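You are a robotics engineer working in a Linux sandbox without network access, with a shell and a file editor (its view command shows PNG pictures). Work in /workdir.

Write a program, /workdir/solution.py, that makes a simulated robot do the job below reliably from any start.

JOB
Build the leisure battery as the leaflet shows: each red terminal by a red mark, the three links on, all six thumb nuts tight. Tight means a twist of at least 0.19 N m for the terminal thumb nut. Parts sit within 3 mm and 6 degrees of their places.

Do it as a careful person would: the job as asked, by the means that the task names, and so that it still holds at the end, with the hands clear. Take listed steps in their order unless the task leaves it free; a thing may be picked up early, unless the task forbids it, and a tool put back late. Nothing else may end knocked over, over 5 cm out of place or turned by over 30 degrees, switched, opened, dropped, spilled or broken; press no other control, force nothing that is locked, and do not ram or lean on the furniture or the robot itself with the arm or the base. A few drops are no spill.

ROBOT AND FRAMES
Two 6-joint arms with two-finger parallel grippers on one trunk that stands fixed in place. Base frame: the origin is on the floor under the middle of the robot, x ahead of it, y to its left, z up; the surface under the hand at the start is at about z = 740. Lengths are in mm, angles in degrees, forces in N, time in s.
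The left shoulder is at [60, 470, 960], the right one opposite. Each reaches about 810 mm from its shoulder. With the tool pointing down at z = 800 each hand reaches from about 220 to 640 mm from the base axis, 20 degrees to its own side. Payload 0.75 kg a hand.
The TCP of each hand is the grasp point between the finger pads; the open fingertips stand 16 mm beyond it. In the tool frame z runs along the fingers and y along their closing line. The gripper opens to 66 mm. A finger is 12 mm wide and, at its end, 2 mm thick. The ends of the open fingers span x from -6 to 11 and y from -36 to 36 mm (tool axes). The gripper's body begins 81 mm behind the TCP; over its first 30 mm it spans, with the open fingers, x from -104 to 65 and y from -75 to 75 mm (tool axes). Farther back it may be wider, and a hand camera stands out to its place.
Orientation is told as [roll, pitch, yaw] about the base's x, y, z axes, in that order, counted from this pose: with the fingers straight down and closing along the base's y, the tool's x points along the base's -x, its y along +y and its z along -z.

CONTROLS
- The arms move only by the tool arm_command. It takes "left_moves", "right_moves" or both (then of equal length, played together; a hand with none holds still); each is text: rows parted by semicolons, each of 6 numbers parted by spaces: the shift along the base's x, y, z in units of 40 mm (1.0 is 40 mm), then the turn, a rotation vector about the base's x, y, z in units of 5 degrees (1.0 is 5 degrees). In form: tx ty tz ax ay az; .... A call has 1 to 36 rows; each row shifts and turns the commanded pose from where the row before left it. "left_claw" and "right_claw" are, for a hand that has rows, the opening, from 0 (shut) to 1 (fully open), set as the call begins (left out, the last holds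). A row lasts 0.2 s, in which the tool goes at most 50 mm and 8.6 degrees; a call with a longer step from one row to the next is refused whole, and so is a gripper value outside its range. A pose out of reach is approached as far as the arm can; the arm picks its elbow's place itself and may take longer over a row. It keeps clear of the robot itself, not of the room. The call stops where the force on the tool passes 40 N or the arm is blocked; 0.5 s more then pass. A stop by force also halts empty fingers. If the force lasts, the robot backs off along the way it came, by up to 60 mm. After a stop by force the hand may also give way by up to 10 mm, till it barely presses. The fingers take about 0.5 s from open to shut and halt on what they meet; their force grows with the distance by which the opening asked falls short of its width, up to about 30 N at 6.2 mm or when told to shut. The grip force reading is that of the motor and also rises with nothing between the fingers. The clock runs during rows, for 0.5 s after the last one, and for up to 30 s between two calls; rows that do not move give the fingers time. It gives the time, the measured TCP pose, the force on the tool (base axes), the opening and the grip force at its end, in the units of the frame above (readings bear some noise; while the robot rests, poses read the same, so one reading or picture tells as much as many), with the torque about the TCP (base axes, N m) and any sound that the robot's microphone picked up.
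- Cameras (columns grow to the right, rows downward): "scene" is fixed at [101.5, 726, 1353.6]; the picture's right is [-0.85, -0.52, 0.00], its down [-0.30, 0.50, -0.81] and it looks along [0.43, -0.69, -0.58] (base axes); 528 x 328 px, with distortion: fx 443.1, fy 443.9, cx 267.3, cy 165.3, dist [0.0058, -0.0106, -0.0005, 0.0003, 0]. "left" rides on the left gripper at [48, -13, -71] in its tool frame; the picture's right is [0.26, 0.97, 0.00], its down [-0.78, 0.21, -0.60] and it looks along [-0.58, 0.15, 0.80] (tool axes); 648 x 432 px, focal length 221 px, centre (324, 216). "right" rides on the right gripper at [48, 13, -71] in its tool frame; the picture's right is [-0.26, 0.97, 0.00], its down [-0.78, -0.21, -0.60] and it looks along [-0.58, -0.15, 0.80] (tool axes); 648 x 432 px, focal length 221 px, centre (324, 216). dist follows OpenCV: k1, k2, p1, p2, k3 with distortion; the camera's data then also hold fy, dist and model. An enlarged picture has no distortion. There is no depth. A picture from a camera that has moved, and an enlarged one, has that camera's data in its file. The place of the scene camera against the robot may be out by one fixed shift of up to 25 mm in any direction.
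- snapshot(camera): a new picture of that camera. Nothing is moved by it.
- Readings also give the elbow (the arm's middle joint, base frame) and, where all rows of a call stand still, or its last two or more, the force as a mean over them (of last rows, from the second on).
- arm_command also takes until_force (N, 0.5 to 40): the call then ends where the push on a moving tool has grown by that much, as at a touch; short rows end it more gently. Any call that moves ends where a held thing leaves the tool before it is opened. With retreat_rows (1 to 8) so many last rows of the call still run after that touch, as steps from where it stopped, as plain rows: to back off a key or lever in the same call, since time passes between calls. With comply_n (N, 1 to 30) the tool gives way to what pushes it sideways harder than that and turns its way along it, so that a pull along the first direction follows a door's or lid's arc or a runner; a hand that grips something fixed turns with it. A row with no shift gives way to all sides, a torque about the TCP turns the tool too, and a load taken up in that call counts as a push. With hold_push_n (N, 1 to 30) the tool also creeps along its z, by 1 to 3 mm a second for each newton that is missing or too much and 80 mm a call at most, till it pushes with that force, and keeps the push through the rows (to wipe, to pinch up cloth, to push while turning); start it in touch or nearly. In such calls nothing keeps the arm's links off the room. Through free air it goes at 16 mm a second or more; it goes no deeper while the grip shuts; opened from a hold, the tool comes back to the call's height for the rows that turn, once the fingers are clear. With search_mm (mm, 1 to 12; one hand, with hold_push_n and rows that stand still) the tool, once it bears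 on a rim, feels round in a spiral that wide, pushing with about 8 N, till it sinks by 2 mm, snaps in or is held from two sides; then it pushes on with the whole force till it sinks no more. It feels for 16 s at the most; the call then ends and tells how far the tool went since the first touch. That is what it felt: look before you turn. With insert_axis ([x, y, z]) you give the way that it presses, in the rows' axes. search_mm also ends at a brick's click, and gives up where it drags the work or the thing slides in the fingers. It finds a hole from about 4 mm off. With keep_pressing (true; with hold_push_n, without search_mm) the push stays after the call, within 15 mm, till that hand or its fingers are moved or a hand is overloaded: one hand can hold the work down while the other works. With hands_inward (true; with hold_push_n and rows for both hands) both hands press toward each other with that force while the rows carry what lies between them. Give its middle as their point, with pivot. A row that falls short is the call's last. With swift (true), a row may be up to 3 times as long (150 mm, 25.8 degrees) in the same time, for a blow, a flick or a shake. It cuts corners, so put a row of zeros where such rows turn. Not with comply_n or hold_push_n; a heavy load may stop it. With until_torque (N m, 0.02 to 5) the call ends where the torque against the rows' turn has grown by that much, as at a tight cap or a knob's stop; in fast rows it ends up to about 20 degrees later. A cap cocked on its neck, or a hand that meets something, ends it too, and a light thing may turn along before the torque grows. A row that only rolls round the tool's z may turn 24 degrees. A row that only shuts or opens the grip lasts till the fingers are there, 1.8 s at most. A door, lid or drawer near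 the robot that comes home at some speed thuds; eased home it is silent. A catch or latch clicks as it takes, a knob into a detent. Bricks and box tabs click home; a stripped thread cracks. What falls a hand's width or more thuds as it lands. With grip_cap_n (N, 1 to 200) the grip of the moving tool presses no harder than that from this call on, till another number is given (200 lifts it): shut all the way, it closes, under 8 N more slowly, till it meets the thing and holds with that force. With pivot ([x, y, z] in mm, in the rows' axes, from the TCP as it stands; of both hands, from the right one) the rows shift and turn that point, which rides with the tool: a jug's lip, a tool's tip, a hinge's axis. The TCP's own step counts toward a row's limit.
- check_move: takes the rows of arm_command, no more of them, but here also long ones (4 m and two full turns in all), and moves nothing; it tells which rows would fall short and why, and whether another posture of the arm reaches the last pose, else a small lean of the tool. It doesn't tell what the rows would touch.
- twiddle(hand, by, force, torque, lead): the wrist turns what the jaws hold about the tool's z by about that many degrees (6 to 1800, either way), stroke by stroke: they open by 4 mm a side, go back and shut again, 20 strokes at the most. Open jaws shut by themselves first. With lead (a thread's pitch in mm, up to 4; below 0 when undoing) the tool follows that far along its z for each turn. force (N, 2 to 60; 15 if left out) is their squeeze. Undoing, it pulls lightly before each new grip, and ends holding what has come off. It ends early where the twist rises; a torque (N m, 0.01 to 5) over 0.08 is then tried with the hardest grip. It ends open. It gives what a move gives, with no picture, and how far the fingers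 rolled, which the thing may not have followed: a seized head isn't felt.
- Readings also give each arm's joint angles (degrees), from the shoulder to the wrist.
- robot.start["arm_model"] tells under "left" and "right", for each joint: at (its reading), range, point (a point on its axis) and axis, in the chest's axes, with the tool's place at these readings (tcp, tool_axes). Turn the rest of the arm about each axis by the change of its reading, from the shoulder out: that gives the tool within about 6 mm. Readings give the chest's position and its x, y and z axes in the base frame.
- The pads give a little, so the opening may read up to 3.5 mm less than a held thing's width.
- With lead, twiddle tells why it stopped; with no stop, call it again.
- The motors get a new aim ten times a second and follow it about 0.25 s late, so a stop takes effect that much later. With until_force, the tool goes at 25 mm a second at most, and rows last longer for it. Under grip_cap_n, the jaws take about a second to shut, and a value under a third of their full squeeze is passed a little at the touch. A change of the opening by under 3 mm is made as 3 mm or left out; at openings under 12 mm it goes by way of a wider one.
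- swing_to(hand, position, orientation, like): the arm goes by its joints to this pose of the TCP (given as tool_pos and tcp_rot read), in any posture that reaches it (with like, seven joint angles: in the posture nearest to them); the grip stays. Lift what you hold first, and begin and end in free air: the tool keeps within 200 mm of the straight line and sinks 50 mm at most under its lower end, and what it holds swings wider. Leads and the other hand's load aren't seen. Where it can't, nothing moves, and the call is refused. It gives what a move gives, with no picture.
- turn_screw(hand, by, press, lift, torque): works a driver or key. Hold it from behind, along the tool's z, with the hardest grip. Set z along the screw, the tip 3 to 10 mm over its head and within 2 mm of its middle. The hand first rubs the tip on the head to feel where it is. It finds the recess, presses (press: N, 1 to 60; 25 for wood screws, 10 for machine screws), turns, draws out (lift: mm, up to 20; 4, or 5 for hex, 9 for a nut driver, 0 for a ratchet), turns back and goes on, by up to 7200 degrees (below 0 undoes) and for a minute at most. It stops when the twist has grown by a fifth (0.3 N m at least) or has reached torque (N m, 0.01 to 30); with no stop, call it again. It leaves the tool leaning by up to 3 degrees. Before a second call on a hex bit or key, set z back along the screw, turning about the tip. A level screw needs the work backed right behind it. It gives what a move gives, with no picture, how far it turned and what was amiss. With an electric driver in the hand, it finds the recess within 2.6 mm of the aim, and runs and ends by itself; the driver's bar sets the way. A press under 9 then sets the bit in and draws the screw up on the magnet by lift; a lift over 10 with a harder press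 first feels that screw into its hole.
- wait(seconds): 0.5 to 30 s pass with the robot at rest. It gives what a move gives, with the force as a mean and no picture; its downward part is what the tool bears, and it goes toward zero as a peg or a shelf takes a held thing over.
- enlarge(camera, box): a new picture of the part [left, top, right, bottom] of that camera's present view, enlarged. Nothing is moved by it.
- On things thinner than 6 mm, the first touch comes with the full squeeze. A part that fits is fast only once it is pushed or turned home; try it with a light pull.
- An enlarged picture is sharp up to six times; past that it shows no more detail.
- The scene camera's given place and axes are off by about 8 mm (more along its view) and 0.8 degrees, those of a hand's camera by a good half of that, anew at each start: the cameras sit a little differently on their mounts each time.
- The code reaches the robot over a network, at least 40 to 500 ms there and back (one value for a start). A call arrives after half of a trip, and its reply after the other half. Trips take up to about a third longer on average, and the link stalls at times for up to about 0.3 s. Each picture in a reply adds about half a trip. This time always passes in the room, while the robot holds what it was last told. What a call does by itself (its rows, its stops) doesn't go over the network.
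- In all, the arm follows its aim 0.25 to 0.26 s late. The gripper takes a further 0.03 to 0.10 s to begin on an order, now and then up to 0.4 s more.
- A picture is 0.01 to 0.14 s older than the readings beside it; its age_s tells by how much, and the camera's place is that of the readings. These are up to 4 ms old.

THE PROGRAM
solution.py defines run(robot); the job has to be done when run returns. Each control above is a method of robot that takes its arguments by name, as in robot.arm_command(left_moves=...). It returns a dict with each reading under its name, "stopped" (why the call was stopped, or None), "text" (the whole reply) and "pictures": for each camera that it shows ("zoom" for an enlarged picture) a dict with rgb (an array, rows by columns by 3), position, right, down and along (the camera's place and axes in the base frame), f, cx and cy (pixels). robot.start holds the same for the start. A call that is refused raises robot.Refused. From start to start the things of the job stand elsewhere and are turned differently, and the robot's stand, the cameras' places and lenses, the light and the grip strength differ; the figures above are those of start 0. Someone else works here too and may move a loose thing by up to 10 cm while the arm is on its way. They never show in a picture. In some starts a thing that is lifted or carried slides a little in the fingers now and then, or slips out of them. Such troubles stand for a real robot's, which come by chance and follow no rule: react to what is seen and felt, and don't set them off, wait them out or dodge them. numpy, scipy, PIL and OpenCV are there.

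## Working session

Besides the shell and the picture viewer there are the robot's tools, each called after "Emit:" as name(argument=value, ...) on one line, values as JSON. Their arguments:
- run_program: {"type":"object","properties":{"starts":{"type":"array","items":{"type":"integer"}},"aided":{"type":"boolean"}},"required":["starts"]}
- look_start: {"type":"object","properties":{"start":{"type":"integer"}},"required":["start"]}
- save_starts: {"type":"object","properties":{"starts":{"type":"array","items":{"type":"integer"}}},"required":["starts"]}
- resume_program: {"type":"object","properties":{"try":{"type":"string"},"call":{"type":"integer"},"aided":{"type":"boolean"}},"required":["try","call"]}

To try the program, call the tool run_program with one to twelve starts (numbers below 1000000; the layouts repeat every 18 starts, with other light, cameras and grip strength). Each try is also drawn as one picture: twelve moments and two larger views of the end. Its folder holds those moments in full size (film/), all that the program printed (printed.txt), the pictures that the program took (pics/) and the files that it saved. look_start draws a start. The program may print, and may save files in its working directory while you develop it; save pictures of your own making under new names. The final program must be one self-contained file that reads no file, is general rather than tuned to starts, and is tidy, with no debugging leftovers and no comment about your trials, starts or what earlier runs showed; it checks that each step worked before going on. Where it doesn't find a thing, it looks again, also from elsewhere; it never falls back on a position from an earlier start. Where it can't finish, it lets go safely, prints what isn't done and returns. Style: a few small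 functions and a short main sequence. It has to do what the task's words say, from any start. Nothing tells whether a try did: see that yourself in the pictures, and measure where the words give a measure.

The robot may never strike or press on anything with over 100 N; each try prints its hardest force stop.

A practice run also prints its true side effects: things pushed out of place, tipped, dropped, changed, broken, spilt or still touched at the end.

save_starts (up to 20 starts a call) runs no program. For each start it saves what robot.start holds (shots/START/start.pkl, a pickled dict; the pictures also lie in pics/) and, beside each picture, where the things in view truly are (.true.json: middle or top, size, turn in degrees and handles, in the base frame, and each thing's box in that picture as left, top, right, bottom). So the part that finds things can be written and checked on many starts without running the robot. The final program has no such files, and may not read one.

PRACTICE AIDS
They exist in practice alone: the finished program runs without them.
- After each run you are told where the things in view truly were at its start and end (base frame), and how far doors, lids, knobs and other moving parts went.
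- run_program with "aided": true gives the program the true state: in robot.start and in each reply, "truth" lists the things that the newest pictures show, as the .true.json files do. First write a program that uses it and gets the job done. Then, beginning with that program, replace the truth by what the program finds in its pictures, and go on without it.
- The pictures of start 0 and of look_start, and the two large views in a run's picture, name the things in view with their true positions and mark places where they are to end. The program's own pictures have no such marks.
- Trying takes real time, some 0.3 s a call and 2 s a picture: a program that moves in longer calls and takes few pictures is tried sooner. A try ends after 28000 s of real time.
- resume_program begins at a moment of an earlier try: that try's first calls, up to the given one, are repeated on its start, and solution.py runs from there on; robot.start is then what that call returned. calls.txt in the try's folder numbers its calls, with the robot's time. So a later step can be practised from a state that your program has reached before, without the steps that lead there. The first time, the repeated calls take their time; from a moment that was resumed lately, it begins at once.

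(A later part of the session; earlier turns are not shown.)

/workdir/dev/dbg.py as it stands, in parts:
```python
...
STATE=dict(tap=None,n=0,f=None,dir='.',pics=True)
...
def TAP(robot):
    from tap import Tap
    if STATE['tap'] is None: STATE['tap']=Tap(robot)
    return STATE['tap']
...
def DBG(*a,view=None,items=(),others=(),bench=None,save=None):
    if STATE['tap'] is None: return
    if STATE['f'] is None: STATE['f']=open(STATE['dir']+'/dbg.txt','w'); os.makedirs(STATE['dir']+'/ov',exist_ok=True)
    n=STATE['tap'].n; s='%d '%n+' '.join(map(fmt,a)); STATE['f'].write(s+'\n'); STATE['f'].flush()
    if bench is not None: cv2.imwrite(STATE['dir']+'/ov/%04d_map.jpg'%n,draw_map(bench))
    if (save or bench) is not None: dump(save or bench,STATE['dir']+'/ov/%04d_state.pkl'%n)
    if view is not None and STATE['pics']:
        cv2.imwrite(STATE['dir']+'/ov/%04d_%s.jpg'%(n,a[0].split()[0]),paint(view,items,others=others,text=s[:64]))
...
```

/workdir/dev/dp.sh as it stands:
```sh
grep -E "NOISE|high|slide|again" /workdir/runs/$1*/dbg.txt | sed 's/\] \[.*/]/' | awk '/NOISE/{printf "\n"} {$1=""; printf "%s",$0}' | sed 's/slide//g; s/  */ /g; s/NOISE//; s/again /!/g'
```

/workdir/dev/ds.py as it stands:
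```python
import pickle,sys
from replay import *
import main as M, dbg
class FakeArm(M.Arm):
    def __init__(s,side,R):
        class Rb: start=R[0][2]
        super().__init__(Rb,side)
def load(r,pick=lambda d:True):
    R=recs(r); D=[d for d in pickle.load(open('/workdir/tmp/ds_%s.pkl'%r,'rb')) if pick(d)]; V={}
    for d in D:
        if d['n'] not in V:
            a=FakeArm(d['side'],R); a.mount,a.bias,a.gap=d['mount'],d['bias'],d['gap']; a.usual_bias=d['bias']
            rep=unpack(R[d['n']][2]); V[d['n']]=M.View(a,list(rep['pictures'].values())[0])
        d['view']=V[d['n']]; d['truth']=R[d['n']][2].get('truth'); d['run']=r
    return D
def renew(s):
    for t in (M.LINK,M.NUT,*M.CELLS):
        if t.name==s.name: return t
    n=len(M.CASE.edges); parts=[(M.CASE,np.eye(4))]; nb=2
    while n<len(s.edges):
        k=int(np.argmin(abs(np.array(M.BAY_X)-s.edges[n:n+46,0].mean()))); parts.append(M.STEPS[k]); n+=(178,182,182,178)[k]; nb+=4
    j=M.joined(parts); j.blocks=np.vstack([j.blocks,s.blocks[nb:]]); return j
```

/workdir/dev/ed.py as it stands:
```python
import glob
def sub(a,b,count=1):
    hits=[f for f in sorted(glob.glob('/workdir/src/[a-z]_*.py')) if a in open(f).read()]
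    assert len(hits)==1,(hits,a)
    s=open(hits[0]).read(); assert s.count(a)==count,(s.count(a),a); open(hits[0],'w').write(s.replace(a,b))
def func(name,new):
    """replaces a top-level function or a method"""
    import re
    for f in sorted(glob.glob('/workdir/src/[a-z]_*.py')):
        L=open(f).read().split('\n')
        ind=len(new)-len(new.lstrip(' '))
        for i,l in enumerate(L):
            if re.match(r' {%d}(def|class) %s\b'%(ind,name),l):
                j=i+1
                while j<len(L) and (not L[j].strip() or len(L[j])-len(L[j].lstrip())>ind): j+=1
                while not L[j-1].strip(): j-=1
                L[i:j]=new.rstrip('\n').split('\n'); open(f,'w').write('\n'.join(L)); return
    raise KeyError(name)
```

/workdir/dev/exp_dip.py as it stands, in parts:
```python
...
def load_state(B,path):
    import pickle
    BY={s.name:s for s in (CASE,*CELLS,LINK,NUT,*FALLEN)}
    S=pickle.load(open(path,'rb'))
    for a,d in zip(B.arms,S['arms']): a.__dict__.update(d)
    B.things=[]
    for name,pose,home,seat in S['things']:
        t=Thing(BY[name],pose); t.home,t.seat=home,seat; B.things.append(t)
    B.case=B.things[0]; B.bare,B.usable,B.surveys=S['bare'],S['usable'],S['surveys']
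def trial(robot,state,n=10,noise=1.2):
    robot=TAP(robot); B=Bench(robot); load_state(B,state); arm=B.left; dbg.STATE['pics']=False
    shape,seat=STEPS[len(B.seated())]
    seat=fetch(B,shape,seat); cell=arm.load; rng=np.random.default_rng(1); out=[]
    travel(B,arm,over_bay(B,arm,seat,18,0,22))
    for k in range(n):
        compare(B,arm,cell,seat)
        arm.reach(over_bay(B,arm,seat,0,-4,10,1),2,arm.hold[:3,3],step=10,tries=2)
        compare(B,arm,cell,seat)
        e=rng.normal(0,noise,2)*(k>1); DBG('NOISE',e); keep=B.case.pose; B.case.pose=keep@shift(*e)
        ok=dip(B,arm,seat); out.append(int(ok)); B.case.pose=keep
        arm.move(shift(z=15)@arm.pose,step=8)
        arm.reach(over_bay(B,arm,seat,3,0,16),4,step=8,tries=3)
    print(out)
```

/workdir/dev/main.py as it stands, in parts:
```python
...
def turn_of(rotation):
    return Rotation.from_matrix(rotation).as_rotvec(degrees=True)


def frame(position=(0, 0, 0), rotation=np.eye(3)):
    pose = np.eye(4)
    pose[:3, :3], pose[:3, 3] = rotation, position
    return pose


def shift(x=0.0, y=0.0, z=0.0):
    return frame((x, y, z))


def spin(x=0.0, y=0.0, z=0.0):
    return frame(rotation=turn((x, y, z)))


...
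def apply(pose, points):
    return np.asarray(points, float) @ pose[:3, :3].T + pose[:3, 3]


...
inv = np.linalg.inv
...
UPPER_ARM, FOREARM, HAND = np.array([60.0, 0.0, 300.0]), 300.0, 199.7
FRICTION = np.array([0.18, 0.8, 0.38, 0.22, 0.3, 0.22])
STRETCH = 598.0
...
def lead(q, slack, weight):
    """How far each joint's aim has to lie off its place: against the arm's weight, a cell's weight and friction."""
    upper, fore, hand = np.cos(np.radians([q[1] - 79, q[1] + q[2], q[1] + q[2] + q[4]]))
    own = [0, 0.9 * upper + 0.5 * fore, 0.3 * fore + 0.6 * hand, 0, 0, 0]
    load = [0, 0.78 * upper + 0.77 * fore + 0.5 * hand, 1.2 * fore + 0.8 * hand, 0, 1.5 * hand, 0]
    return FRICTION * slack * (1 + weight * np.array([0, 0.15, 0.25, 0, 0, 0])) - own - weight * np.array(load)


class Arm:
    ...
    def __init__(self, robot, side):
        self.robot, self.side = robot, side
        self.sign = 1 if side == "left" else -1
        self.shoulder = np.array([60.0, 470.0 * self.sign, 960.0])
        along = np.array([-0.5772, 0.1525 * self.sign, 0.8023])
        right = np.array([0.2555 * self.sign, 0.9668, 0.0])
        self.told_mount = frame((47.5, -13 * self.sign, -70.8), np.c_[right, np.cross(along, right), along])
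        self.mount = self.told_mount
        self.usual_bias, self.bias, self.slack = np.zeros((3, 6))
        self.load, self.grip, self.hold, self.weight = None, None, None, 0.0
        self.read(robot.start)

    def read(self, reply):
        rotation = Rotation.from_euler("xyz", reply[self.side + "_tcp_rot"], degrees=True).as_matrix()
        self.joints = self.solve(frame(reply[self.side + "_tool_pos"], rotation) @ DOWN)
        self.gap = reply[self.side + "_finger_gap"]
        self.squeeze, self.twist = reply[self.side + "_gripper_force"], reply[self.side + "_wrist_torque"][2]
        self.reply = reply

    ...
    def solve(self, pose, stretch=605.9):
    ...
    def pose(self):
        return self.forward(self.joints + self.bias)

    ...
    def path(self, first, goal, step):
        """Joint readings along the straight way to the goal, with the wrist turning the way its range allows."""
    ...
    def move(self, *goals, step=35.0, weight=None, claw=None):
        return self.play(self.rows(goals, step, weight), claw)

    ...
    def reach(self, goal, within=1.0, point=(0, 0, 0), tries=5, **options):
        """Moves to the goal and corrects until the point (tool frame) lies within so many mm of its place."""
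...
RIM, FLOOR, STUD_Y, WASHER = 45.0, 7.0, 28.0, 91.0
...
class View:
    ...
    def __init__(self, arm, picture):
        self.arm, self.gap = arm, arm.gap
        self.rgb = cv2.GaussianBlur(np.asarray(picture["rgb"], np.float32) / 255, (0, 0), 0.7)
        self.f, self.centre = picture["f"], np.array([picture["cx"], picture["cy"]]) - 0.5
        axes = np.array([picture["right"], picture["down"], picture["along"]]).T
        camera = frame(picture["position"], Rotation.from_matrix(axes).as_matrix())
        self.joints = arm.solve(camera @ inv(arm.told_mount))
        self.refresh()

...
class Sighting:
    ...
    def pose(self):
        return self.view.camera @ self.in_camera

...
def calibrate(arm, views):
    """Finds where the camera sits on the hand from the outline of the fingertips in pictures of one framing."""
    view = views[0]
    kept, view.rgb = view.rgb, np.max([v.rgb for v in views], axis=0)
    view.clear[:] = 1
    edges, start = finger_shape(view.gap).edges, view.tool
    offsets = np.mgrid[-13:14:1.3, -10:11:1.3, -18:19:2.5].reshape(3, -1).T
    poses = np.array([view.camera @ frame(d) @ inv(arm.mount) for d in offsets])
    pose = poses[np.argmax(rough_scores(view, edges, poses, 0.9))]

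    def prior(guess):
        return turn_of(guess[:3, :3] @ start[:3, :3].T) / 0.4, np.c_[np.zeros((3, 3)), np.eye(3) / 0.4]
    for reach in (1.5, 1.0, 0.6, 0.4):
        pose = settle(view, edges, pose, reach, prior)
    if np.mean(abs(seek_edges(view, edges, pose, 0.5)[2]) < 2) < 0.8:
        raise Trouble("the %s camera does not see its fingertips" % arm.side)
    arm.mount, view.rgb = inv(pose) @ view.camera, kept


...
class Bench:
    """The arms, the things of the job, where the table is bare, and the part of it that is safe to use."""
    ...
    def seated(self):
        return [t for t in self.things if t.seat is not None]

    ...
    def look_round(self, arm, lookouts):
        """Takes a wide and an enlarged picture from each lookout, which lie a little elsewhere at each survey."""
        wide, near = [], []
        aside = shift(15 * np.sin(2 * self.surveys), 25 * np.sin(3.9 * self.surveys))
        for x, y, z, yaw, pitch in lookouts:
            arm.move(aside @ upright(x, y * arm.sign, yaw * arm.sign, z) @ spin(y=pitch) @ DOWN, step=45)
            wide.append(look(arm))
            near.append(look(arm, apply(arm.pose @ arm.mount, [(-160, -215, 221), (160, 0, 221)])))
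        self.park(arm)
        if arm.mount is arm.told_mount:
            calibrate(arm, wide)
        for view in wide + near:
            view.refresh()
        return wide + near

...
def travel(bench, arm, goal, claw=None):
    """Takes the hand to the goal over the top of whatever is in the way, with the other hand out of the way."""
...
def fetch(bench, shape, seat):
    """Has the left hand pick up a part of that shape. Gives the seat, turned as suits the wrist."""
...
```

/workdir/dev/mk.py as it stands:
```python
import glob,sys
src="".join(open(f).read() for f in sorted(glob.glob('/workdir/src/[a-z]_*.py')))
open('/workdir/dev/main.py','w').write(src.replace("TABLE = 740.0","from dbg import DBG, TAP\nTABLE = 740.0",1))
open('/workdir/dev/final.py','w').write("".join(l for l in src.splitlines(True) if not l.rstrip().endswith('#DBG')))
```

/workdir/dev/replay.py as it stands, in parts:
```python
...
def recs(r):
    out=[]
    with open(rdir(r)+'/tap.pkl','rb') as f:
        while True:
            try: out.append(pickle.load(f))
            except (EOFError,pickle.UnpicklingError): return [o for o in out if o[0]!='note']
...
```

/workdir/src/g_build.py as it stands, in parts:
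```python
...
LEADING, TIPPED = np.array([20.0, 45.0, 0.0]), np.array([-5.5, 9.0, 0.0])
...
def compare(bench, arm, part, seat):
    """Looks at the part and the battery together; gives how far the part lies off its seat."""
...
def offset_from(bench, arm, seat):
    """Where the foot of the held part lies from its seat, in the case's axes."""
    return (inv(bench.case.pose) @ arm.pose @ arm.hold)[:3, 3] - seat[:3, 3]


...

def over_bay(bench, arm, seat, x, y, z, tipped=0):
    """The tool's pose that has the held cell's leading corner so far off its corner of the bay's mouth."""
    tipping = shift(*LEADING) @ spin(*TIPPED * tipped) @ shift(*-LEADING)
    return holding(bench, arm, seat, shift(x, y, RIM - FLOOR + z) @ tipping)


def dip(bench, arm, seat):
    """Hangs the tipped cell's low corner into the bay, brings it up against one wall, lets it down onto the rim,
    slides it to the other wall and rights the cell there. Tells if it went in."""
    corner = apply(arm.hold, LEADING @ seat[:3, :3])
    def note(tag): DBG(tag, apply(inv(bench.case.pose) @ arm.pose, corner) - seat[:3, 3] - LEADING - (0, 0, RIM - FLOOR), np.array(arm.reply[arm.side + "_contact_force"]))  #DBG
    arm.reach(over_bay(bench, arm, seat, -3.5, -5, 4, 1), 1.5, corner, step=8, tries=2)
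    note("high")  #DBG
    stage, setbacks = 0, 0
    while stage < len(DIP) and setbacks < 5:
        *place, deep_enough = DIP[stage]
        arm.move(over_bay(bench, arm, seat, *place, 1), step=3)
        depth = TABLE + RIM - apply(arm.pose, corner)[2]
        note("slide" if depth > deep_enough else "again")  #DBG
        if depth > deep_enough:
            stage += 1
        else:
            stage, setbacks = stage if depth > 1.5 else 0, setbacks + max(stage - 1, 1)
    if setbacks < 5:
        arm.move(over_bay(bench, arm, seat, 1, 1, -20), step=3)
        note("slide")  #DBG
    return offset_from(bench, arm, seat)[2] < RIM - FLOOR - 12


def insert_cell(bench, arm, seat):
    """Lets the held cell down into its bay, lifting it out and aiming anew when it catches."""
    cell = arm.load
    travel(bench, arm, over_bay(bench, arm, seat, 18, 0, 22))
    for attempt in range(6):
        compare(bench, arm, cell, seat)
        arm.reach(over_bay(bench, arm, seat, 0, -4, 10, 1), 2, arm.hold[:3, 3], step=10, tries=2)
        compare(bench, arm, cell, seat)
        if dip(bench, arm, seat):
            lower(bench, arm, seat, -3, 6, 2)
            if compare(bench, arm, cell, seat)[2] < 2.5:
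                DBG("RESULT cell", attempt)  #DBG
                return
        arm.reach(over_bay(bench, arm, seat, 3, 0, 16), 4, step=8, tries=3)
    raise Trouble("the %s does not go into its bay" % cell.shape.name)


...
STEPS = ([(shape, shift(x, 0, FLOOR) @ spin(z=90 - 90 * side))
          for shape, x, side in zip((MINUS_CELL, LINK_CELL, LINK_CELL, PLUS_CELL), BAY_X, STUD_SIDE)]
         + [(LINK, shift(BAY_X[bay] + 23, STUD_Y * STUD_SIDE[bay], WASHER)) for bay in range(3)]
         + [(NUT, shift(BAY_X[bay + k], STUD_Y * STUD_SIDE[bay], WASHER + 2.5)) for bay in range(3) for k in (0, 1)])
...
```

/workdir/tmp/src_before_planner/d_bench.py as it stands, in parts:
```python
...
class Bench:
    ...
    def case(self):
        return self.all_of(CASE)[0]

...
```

```bash
cd /workdir/dev; cat > t13.py <<'E'
from ds import *
from main import *
np.set_printoptions(precision=2,suppress=True,linewidth=200)
for run in ('38_101','38_105','38_104','38_108','38_102','38_103','38_109'):
  R=recs(run)
  for side in ('left','right'):
    a=FakeArm(side,R); X=[];Y=[];Z=[];last=None;raw=[]
    for n in range(1,len(R)):
        if R[n][0]=='arm_command': last=R[n][2]
        if R[n][0] in('enlarge','snapshot') and R[n][1]['camera']==side and last:
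            P=list(R[n][2]['pictures'].values())[0]; a.read(last); axes=np.array([P["right"],P["down"],P["along"]]).T
            T=inv(a.pose)@frame(P["position"],Rotation.from_matrix(axes).as_matrix())@inv(a.told_mount)
            X.append(np.c_[a.pose[:3,:3].T,np.eye(3)]); Y.append(T[:3,3]); Z.append(turn_of(T[:3,:3])); raw.append(a.pose[:3,3]-last[side+'_tool_pos'])
    p=np.linalg.lstsq(np.vstack(X+[0.05*np.eye(6)]),np.concatenate(Y+[np.zeros(6)]),rcond=None)[0]; res=np.array(Y)-np.array(X)@p
    print(run,side,len(Y),'base',p[:3],'tool',p[3:],'res',res.std(0),'rot',np.mean(Z,0),np.std(Z,0),abs(np.array(raw)).max().round(2),R[0][2]['chest position'])
print(P['position'],P['right'],last['left_tool_pos'],last['left_tcp_rot'])
E
python3 t13.py
```

```text
38_101 left 174 base [ 0.43 -0.84  0.43] tool [0.6  0.3  0.04] res [0.22 0.22 0.32] rot [ 0.02 -0.02  0.01] [0.05 0.06 0.03] 0.0 [0.3, -0.2, 960.1]
38_101 right 57 base [ 1.26 -0.37  0.64] tool [ 0.59 -0.16  0.9 ] res [0.28 0.16 0.25] rot [ 0.   -0.04  0.07] [0.04 0.05 0.03] 0.0 [0.3, -0.2, 960.1]
38_105 left 157 base [-0.93  0.3   0.11] tool [ 0.59  0.34 -0.26] res [0.2  0.19 0.22] rot [-0.07  0.03 -0.08] [0.06 0.06 0.03] 0.0 [0.1, 0.1, 959.9]
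38_105 right 48 base [-1.56 -1.91 -0.13] tool [0.18 0.9  0.36] res [0.16 0.19 0.24] rot [-0.12  0.05 -0.02] [0.04 0.04 0.03] 0.0 [0.1, 0.1, 959.9]
38_104 left 139 base [0.35 0.49 0.23] tool [ 0.6   0.28 -0.03] res [0.14 0.16 0.19] rot [ 0.    0.02 -0.02] [0.05 0.04 0.04] 0.0 [-0.1, 0.1, 960.0]
38_104 right 44 base [-0.27  0.98 -0.32] tool [ 0.63 -0.28 -0.05] res [0.16 0.15 0.22] rot [0.02 0.05 0.05] [0.04 0.03 0.03] 0.0 [-0.1, 0.1, 960.0]
38_108 left 92 base [-0.61 -0.28  0.23] tool [ 0.58  0.23 -0.04] res [0.17 0.17 0.22] rot [-0.04  0.01 -0.01] [0.04 0.05 0.03] 0.0 [-0.1, 0.0, 960.0]
38_108 right 48 base [-0.51 -1.59  0.25] tool [0.09 0.34 0.52] res [0.24 0.2  0.16] rot [-0.06  0.    0.06] [0.04 0.06 0.03] 0.0 [-0.1, 0.0, 960.0]
38_102 left 198 base [ 0.54 -0.75  0.19] tool [ 0.55  0.26 -0.15] res [0.18 0.18 0.27] rot [0.01 0.01 0.01] [0.05 0.06 0.04] 0.0 [-0.0, -0.1, 960.1]
38_102 right 62 base [ 1.52 -0.15 -0.39] tool [ 0.94 -0.21  0.23] res [0.2  0.2  0.21] rot [ 0.01 -0.02  0.07] [0.04 0.04 0.04] 0.0 [-0.0, -0.1, 960.1]
38_103 left 201 base [-0.78  0.59  0.3 ] tool [ 0.59  0.24 -0.02] res [0.17 0.17 0.22] rot [-0.    0.03  0.02] [0.05 0.05 0.03] 0.0 [-0.0, 0.1, 960.2]
38_103 right 109 base [-1.47 -0.32 -0.38] tool [ 0.61 -0.33  0.03] res [0.17 0.17 0.19] rot [-0.03  0.02  0.08] [0.04 0.04 0.03] 0.0 [-0.0, 0.1, 960.2]
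38_109 left 260 base [ 0.87 -0.46  0.45] tool [0.58 0.22 0.1 ] res [0.19 0.18 0.17] rot [0.02 0.01 0.02] [0.04 0.06 0.04] 0.0 [0.0, -0.1, 959.8]
38_109 right 132 base [ 1.44  0.66 -0.38] tool [ 0.65 -0.29 -0.05] res [0.17 0.18 0.16] rot [ 0.04 -0.01  0.08] [0.04 0.04 0.03] 0.0 [0.0, -0.1, 959.8]
[ 473.1 -392.5 1079.9] [ 0.25  0.97 -0.  ] [299.3, 426.6, 1065.0] [3.9, 1.5, -0.3]
```

```bash
cd /workdir/dev; cat > e1.py <<'E'
from ed import *
sub('''        axes = np.array([picture["right"], picture["down"], picture["along"]]).T
        camera = frame(picture["position"], Rotation.from_matrix(axes).as_matrix())
        self.joints = arm.solve(camera @ inv(arm.told_mount))
''','')
sub("self.arm, self.gap = arm, arm.gap","self.arm, self.joints, self.gap = arm, arm.joints, arm.gap")
sub('''        self.told_mount = frame((47.5, -13 * self.sign, -70.8), np.c_[right, np.cross(along, right), along])
        self.mount = self.told_mount
''','''        self.mount = frame((48.1, -12.7 * self.sign, -70.8), np.c_[right, np.cross(along, right), along])
''')
sub("if arm.mount is arm.told_mount:","if not arm.calibrated:")
sub("self.load, self.grip, self.hold, self.weight = None, None, None, 0.0","self.load, self.grip, self.hold, self.weight, self.calibrated = None, None, None, 0.0, False")
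sub("arm.mount, view.rgb = inv(pose) @ view.camera, kept","arm.mount, arm.calibrated, view.rgb = inv(pose) @ view.camera, True, kept")
sub("FRICTION = np.array([0.18, 0.8, 0.38, 0.22, 0.3, 0.22])","FRICTION = np.array([0.11, 0.8, 0.38, 0.13, 0.23, 0.13])")
sub("[0, 0.15, 0.25, 0, 0, 0]","[0, 0.2, 0.35, 0, 0.1, 0]")
sub("spin(*TIPPED * tipped)","spin(*tipped)")
sub("def over_bay(bench, arm, seat, x, y, z, tipped=0):","def over_bay(bench, arm, seat, x, y, z, tipped=(0, 0)):")
sub("over_bay(bench, arm, seat, 0, -4, 10, 1)","over_bay(bench, arm, seat, 0, -4, 10, TIPPED)")
import re
s=open('/workdir/src/g_build.py').read()
s=re.sub(r'LEADING, TIPPED = .*\nDIP = .*\n','''LEADING, TIPPED = np.array([20.0, 45.0, 0.0]), (-6, 9)
DIP = (((-3.5, -4, -3.5), TIPPED, 2.2), ((-3.5, 3, -4.5), TIPPED, 1.5), ((-3, 3, -7), TIPPED, 4.5),
       ((2, 3, -8), TIPPED, 4), ((1, 3, -13), (-6, 0), 0), ((1, 2, -21), (0, 0), 0))
''',s); open('/workdir/src/g_build.py','w').write(s)
func('dip','''def dip(bench, arm, seat):
    """Hangs the tipped cell's low corner into the bay, brings it up against one wall, lets it down onto the rim,
    slides it to the other wall and rights the cell there. Tells if it went in."""
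    corner = apply(arm.hold, LEADING @ seat[:3, :3])

    def place():
        return apply(inv(bench.case.pose) @ arm.pose, corner) - seat[:3, 3] - LEADING - (0, 0, RIM - FLOOR)
    arm.reach(over_bay(bench, arm, seat, -3.5, -5, 4, TIPPED), 1.5, corner, step=8, tries=2)
    DBG("high", place(), np.array(arm.reply[arm.side + "_contact_force"]))  #DBG
    for (x, y, z), tipped, depth in DIP:
        for _ in range(3):
            arm.move(over_bay(bench, arm, seat, x, y, min(z, place()[2] - 0.5), tipped), step=3)
            DBG("slide" if place()[2] < -depth else "again", place(), np.array(arm.reply[arm.side + "_contact_force"]))  #DBG
            if place()[2] < -depth:
                break
        else:
            return False
    return offset_from(bench, arm, seat)[2] < RIM - FLOOR - 12
''')
E
python3 e1.py; python3 mk.py; python3 - <<'E'
s=open('/workdir/dev/exp_dip.py').read()
s=s[:s.index('def trial')]+'''def trial(robot,state,n=10,noise=1.2,variants=None):
    robot=TAP(robot); B=Bench(robot); load_state(B,state); arm=B.left; dbg.STATE['pics']=False
    shape,seat=STEPS[len(B.seated())]
    seat=fetch(B,shape,seat); cell=arm.load; rng=np.random.default_rng(1); variants=variants or [(TIPPED,DIP)]; out=[[] for v in variants]
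    travel(B,arm,over_bay(B,arm,seat,18,0,22))
    for k in range(n*len(variants)):
        main.TIPPED,main.DIP=variants[k%len(variants)]
        compare(B,arm,cell,seat)
        arm.reach(over_bay(B,arm,seat,0,-4,10,main.TIPPED),2,arm.hold[:3,3],step=10,tries=2)
        compare(B,arm,cell,seat)
        e=rng.normal(0,noise,2); DBG('NOISE',k%len(variants),e); keep=B.case.pose; B.case.pose=keep@shift(*e)
        ok=dip(B,arm,seat); out[k%len(variants)].append(int(ok)); B.case.pose=keep
        arm.move(shift(z=20)@arm.pose,step=8)
        arm.reach(over_bay(B,arm,seat,3,0,16),4,step=8,tries=3)
    print(out)
T=(-6,9); A=((-3.5,-4,-3.5),T,2.2),((-3.5,3,-4.5),T,1.5),((-3,3,-7),T,4.5),((2,3,-8),T,4)
U=(-9,9)
VAR=[(T,A+(((1,3,-13),(-6,0),0),((1,2,-21),(0,0),0))),(T,A+(((1.5,2,-20),(0,0),0),)),
 (U,(((-3.5,-6,-3.5),U,2.2),((-3,-6,-7),U,4.5),((2,-6,-8),U,4),((1,-6,-10),(-9,0),0),((0.5,3,-11),(-9,0),0),((0.5,2,-21),(0,0),0)))]
'''
s=s.replace("a.__dict__.update(d)","a.__dict__.update(d); a.calibrated=True")
open('/workdir/dev/exp_dip.py','w').write(s)
E
cd ..;cat > solution.py <<'E'
import sys; sys.path[:0]=['/workdir/dev']
from exp_dip import *
def run(robot): trial(robot,'/workdir/runs/038_start101/ov/0278_state.pkl',8,0.8,VAR)
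E
```

```text
(no output)
```

Emit:
resume_program(try="038_start101", call=278, aided=true)

```text
start 101: the program ran to its end; ended at 1129 s after 338 calls; force stops 0; side effects: leisure cell is still touched; picture: runs/041_start101/film.png
truly, at the start (base frame, mm): cell case middle [387.0, -23.0, 764.0], turned -84.0 degrees; minus end cell middle [330.0, 251.0, 791.0], turned 14.0 degrees; link cell middle [198.0, -75.0, 789.0], turned 0.0 degrees; link cell middle [535.0, 261.0, 789.0], turned 111.0 degrees; plus end cell middle [528.0, 357.0, 791.0], turned 103.0 degrees; copper cell link middle [258.0, -89.0, 746.0], turned 55.0 degrees; copper cell link middle [363.0, -220.0, 746.0], turned -79.0 degrees; copper cell link middle [455.0, -188.0, 746.0], turned 41.0 degrees; terminal thumb nut middle [321.0, -422.0, 751.0], turned 171.0 degrees; terminal thumb nut middle [207.0, -298.0, 751.0], turned -9.0 degrees; terminal thumb nut middle [277.0, -274.0, 751.0], turned 136.0 degrees; terminal thumb nut middle [312.0, -222.0, 751.0], turned 150.0 degrees; terminal thumb nut middle [496.0, -343.0, 751.0], turned -142.0 degrees; terminal thumb nut middle [327.0, -322.0, 751.0], turned 10.0 degrees; pan support middle [415.0, -540.0, 764.0], turned -95.0 degrees; large burner lid middle [280.0, -490.0, 747.0], turned -90.0 degrees
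truly, at the end (base frame, mm): cell case middle [256.0, 53.0, 764.0], turned -85.0 degrees; minus end cell middle [248.0, 139.0, 798.0], turned -85.0 degrees; link cell middle [255.0, 49.0, 796.0], turned -85.0 degrees; link cell middle [251.0, 94.0, 796.0], turned 95.0 degrees; plus end cell middle [260.0, -1.0, 852.0], turned 95.0 degrees; copper cell link middle [255.0, -133.0, 746.0], turned 145.0 degrees; copper cell link middle [363.0, -220.0, 746.0], turned -79.0 degrees; copper cell link middle [455.0, -188.0, 746.0], turned 41.0 degrees; terminal thumb nut middle [321.0, -422.0, 751.0], turned 171.0 degrees; terminal thumb nut middle [207.0, -298.0, 751.0], turned -9.0 degrees; terminal thumb nut middle [277.0, -274.0, 751.0], turned 136.0 degrees; terminal thumb nut middle [312.0, -222.0, 751.0], turned 150.0 degrees; terminal thumb nut middle [496.0, -343.0, 751.0], turned -142.0 degrees; terminal thumb nut middle [327.0, -322.0, 751.0], turned 10.0 degrees; large burner lid middle [280.0, -490.0, 747.0], turned -90.0 degrees; pan support middle [415.0, -540.0, 764.0], turned -95.0 degrees
[[1, 0, 0, 1, 1, 1, 1, 1], [1, 1, 1, 1, 1, 1, 1, 1], [1, 1, 1, 1, 1, 1, 1, 1]]
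```

```bash
cd /workdir; sh dev/dp.sh 041 | sort -s -k1,1
```

```text
  0 [0.3 0.7] high [-3.4 -4.8 3.7] [-5.8 -6.2 -6.3] [-0.2 0.1 -4.7] [-0.5 0.1 -5.5] [-0.2 3. -7.9] [ 1.6 3. -16.6] [ 1.1 12.6 -13. ]
  0 [-0.4 0.5] high [-3. -3.9 6.5] [-2.8 -4.6 -5. ] ![-1.9 3. -1.3] ![-2.1 3.3 -1.3] [-3.5 0.5 -5.2] [-0.9 3.6 -5.4] [-0.5 4.2 -5.6] [ 5. 6.6 -5.1] [ 8.4 17.7 -1. ]
  0 [-0.6 -0.1] high [-1.9 -4.9 4.3] [-4.5 -5.3 -2.9] ![ 0.2 1.5 -1. ] [-2.8 -1.2 -4.5] [-1.8 -2. -6.8] [-1.7 4.1 -8.5] [ 1.2 5.7 -14.9] [ 1.5 16.6 -10.6]
  0 [-0.6 -0.2] high [-2.9 -6. 5.7] ![-1.5 -5.2 -1.8] [-5.2 -4.5 -4.6] [ 0.4 1.2 -4.3] [-1. 1. -6.5] [-0.3 0.6 -7. ] [ 0.5 0. -17.3] [ 0.6 2.8 -19.5]
  0 [-2.2 -1.5] high [-2.5 -4.7 5. ] [-4.1 -5.2 -4.8] [-1. 2.2 -3.6] [-1.4 0.3 -6. ] [ 1.1 0.7 -8.4] [ 1.8 0.7 -16.8] [ 0.7 3.3 -21.5]
  0 [ 1.7 -0.9] high [-4. -3.9 3.9] [-3.1 -3.6 -4.5] [-3.1 1.2 -6.4] [-1.6 1.9 -6.2] [-1.2 2. -5.8] [ 0.4 1. -18.5] [ -0.3 3.9 -22.2]
  0 [-0.4 -1.3] high [-4.8 -5.9 3.9] [-4.7 -4. -3.4] ![ 0.4 3.9 -0.9] [-2.7 2.4 -5.3] [-1.4 2. -6. ] [-0.1 1.9 -7.8] [ 1. 1.5 -17.5] [ 0.6 3.4 -19.6]
  0 [-0.1 -0.8] high [-2. -4.4 7.4] [-2.7 -4.8 -4.3] [-1.2 1.6 -3.1] [-2.4 1.8 -5.5] [-0.3 1.2 -9.1] [ 1.4 0.5 -16. ] [ 0.7 3.3 -21.1]
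  1 [ 0.3 -1. ] high [-6.1 -6. 1.9] [-2.1 -2.9 -2.3] ![-2. 3.5 -1.3] [-1.9 1.6 -5.3] [-2.9 1.3 -8.4] [-0.9 2.5 -6.4] [ -0.1 5.8 -23.3]
  1 [0.3 0.2] high [-3.3 -5.7 4. ] [-4.6 -2.3 -4.1] [-0.5 0. -3.5] [-2.7 -0. -9.1] [-1.8 2.1 -8.1] [ -0.2 4.4 -24.5]
  1 [-0.4 0.5] high [-1. -4.4 5. ] [-5.6 -4.6 -4.1] [-1.1 0.8 -2.5] [-1.8 0.7 -7.3] [-1.2 1.4 -8.6] [ 0. 3.3 -23.4]
  1 [ 0. -0.2] high [-1.7 -4.7 6.1] ![-2.3 -3.1 -1.1] [-5.2 -4. -4.5] [ 0.3 1.2 -4.2] [-1.5 1.2 -7. ] [ 0.1 0.9 -7.3] [ 0.1 2.6 -24.5]
  1 [-0.1 -0.3] high [-3.2 -4.8 1.2] [-2.6 -4.6 -2.4] [-0.8 1.1 -4.2] [-1.3 0.9 -6.5] [-0.7 0.6 -7.8] [ -0. 2.4 -25.3]
  1 [-0.3 1.6] high [-3.1 -5.3 3.6] [-3.3 -4.2 -4.9] [-1.7 -0.2 -3.9] [ 0. -0.5 -5.8] [ 0.3 -0.8 -7.8] [ 0.6 1.2 -26. ]
  1 [0.1 0.1] high [-5. -5. 3.1] [-2.5 -4.4 -4. ] [-1.1 1. -3.7] [-0.2 1. -5.9] [-1. 0.7 -8. ] [ -0.3 2.4 -25.4]
  1 [-0.1 0.1] high [-4.1 -4.3 3. ] [-2.6 -3.6 -3.3] ![-1.5 1.7 -1.2] [-3. 0.5 -5.2] [ 0.1 0.9 -6.2] [-0.1 0.7 -8.1] [ -0.2 2.4 -25. ]
  2 [0.7 0.4] high [-3.1 -3.9 5. ] [-3.9 -5.7 -5.6] [-4.3 -8. -9.4] [-0.7 -6.1 -6.6] [ 0.6 -2.9 -14.5] [ 1.9 -0.9 -12.7] [ 0.1 3.8 -21.6]
  2 [0. 0.4] high [-2.1 -3.7 8.5] [-3. -5.7 -2.5] [-1.4 -6. -7.8] [-0.2 -7.5 -8.1] [ 1. -6.4 -12.7] [ 1.9 -1.5 -12.1] [ 0.8 7.5 -17. ]
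  2 [ 0. -0.2] high [-3.9 -5.6 1.1] ![-4.2 -4.9 -0.3] [-4.4 -5.1 -4.4] [-2.1 -6.3 -5.8] [ 0.3 -6.1 -6.3] [ 1.3 -4.8 -13.1] [ 1.8 0.6 -13.3] [ 0.2 3. -22. ]
  2 [1. 0.8] high [-2.8 -3.4 7.4] [-3.4 -7.4 -4.8] [-2. -8.2 -5.4] [-1. -4.1 -8.5] [ 0.3 -3.8 -13.4] [ 0.9 -1.5 -14.1] [ 0.6 1.6 -21.1]
  2 [0.2 0.2] high [-2. -5.1 7.1] [-3.7 -4.8 -2.7] [-2.5 -5.5 -5.1] [ 0.4 -5.3 -8.2] [ 1.2 -5.6 -13.2] [ 1.4 -0.9 -13.2] [ 0.2 1.6 -23.9]
  2 [0.5 0.5] high [-3.5 -3.5 3.5] [-4.4 -6.7 -5.1] [-2.6 -8.2 -6.7] [ 0.4 -4.6 -6.6] [ 0.5 -4. -14.6] [ 1.5 -3.3 -15.1] [ 0.1 1.7 -22.7]
  2 [-1. -0.5] high [-3.3 -5.5 3.6] [-4.8 -5.1 -5.1] [-3.1 -7. -6. ] [ 2.4 -6.8 -6.7] [ 1.4 -4.2 -12.1] [ 2.1 -1.9 -12.4] [ 0.6 1.1 -23.9]
  2 [ 0. -0.4] high [-3.5 -5.2 2. ] [-3.6 -4.6 -2.4] ![ 1.1 -6.5 -2.9] [-2. -8.2 -8.7] [-1.1 -3.7 -7.7] [ -0.2 -4.4 -12.6] [ 2.6 -0.9 -11.6] [ -0.6 2.5 -24. ]
```

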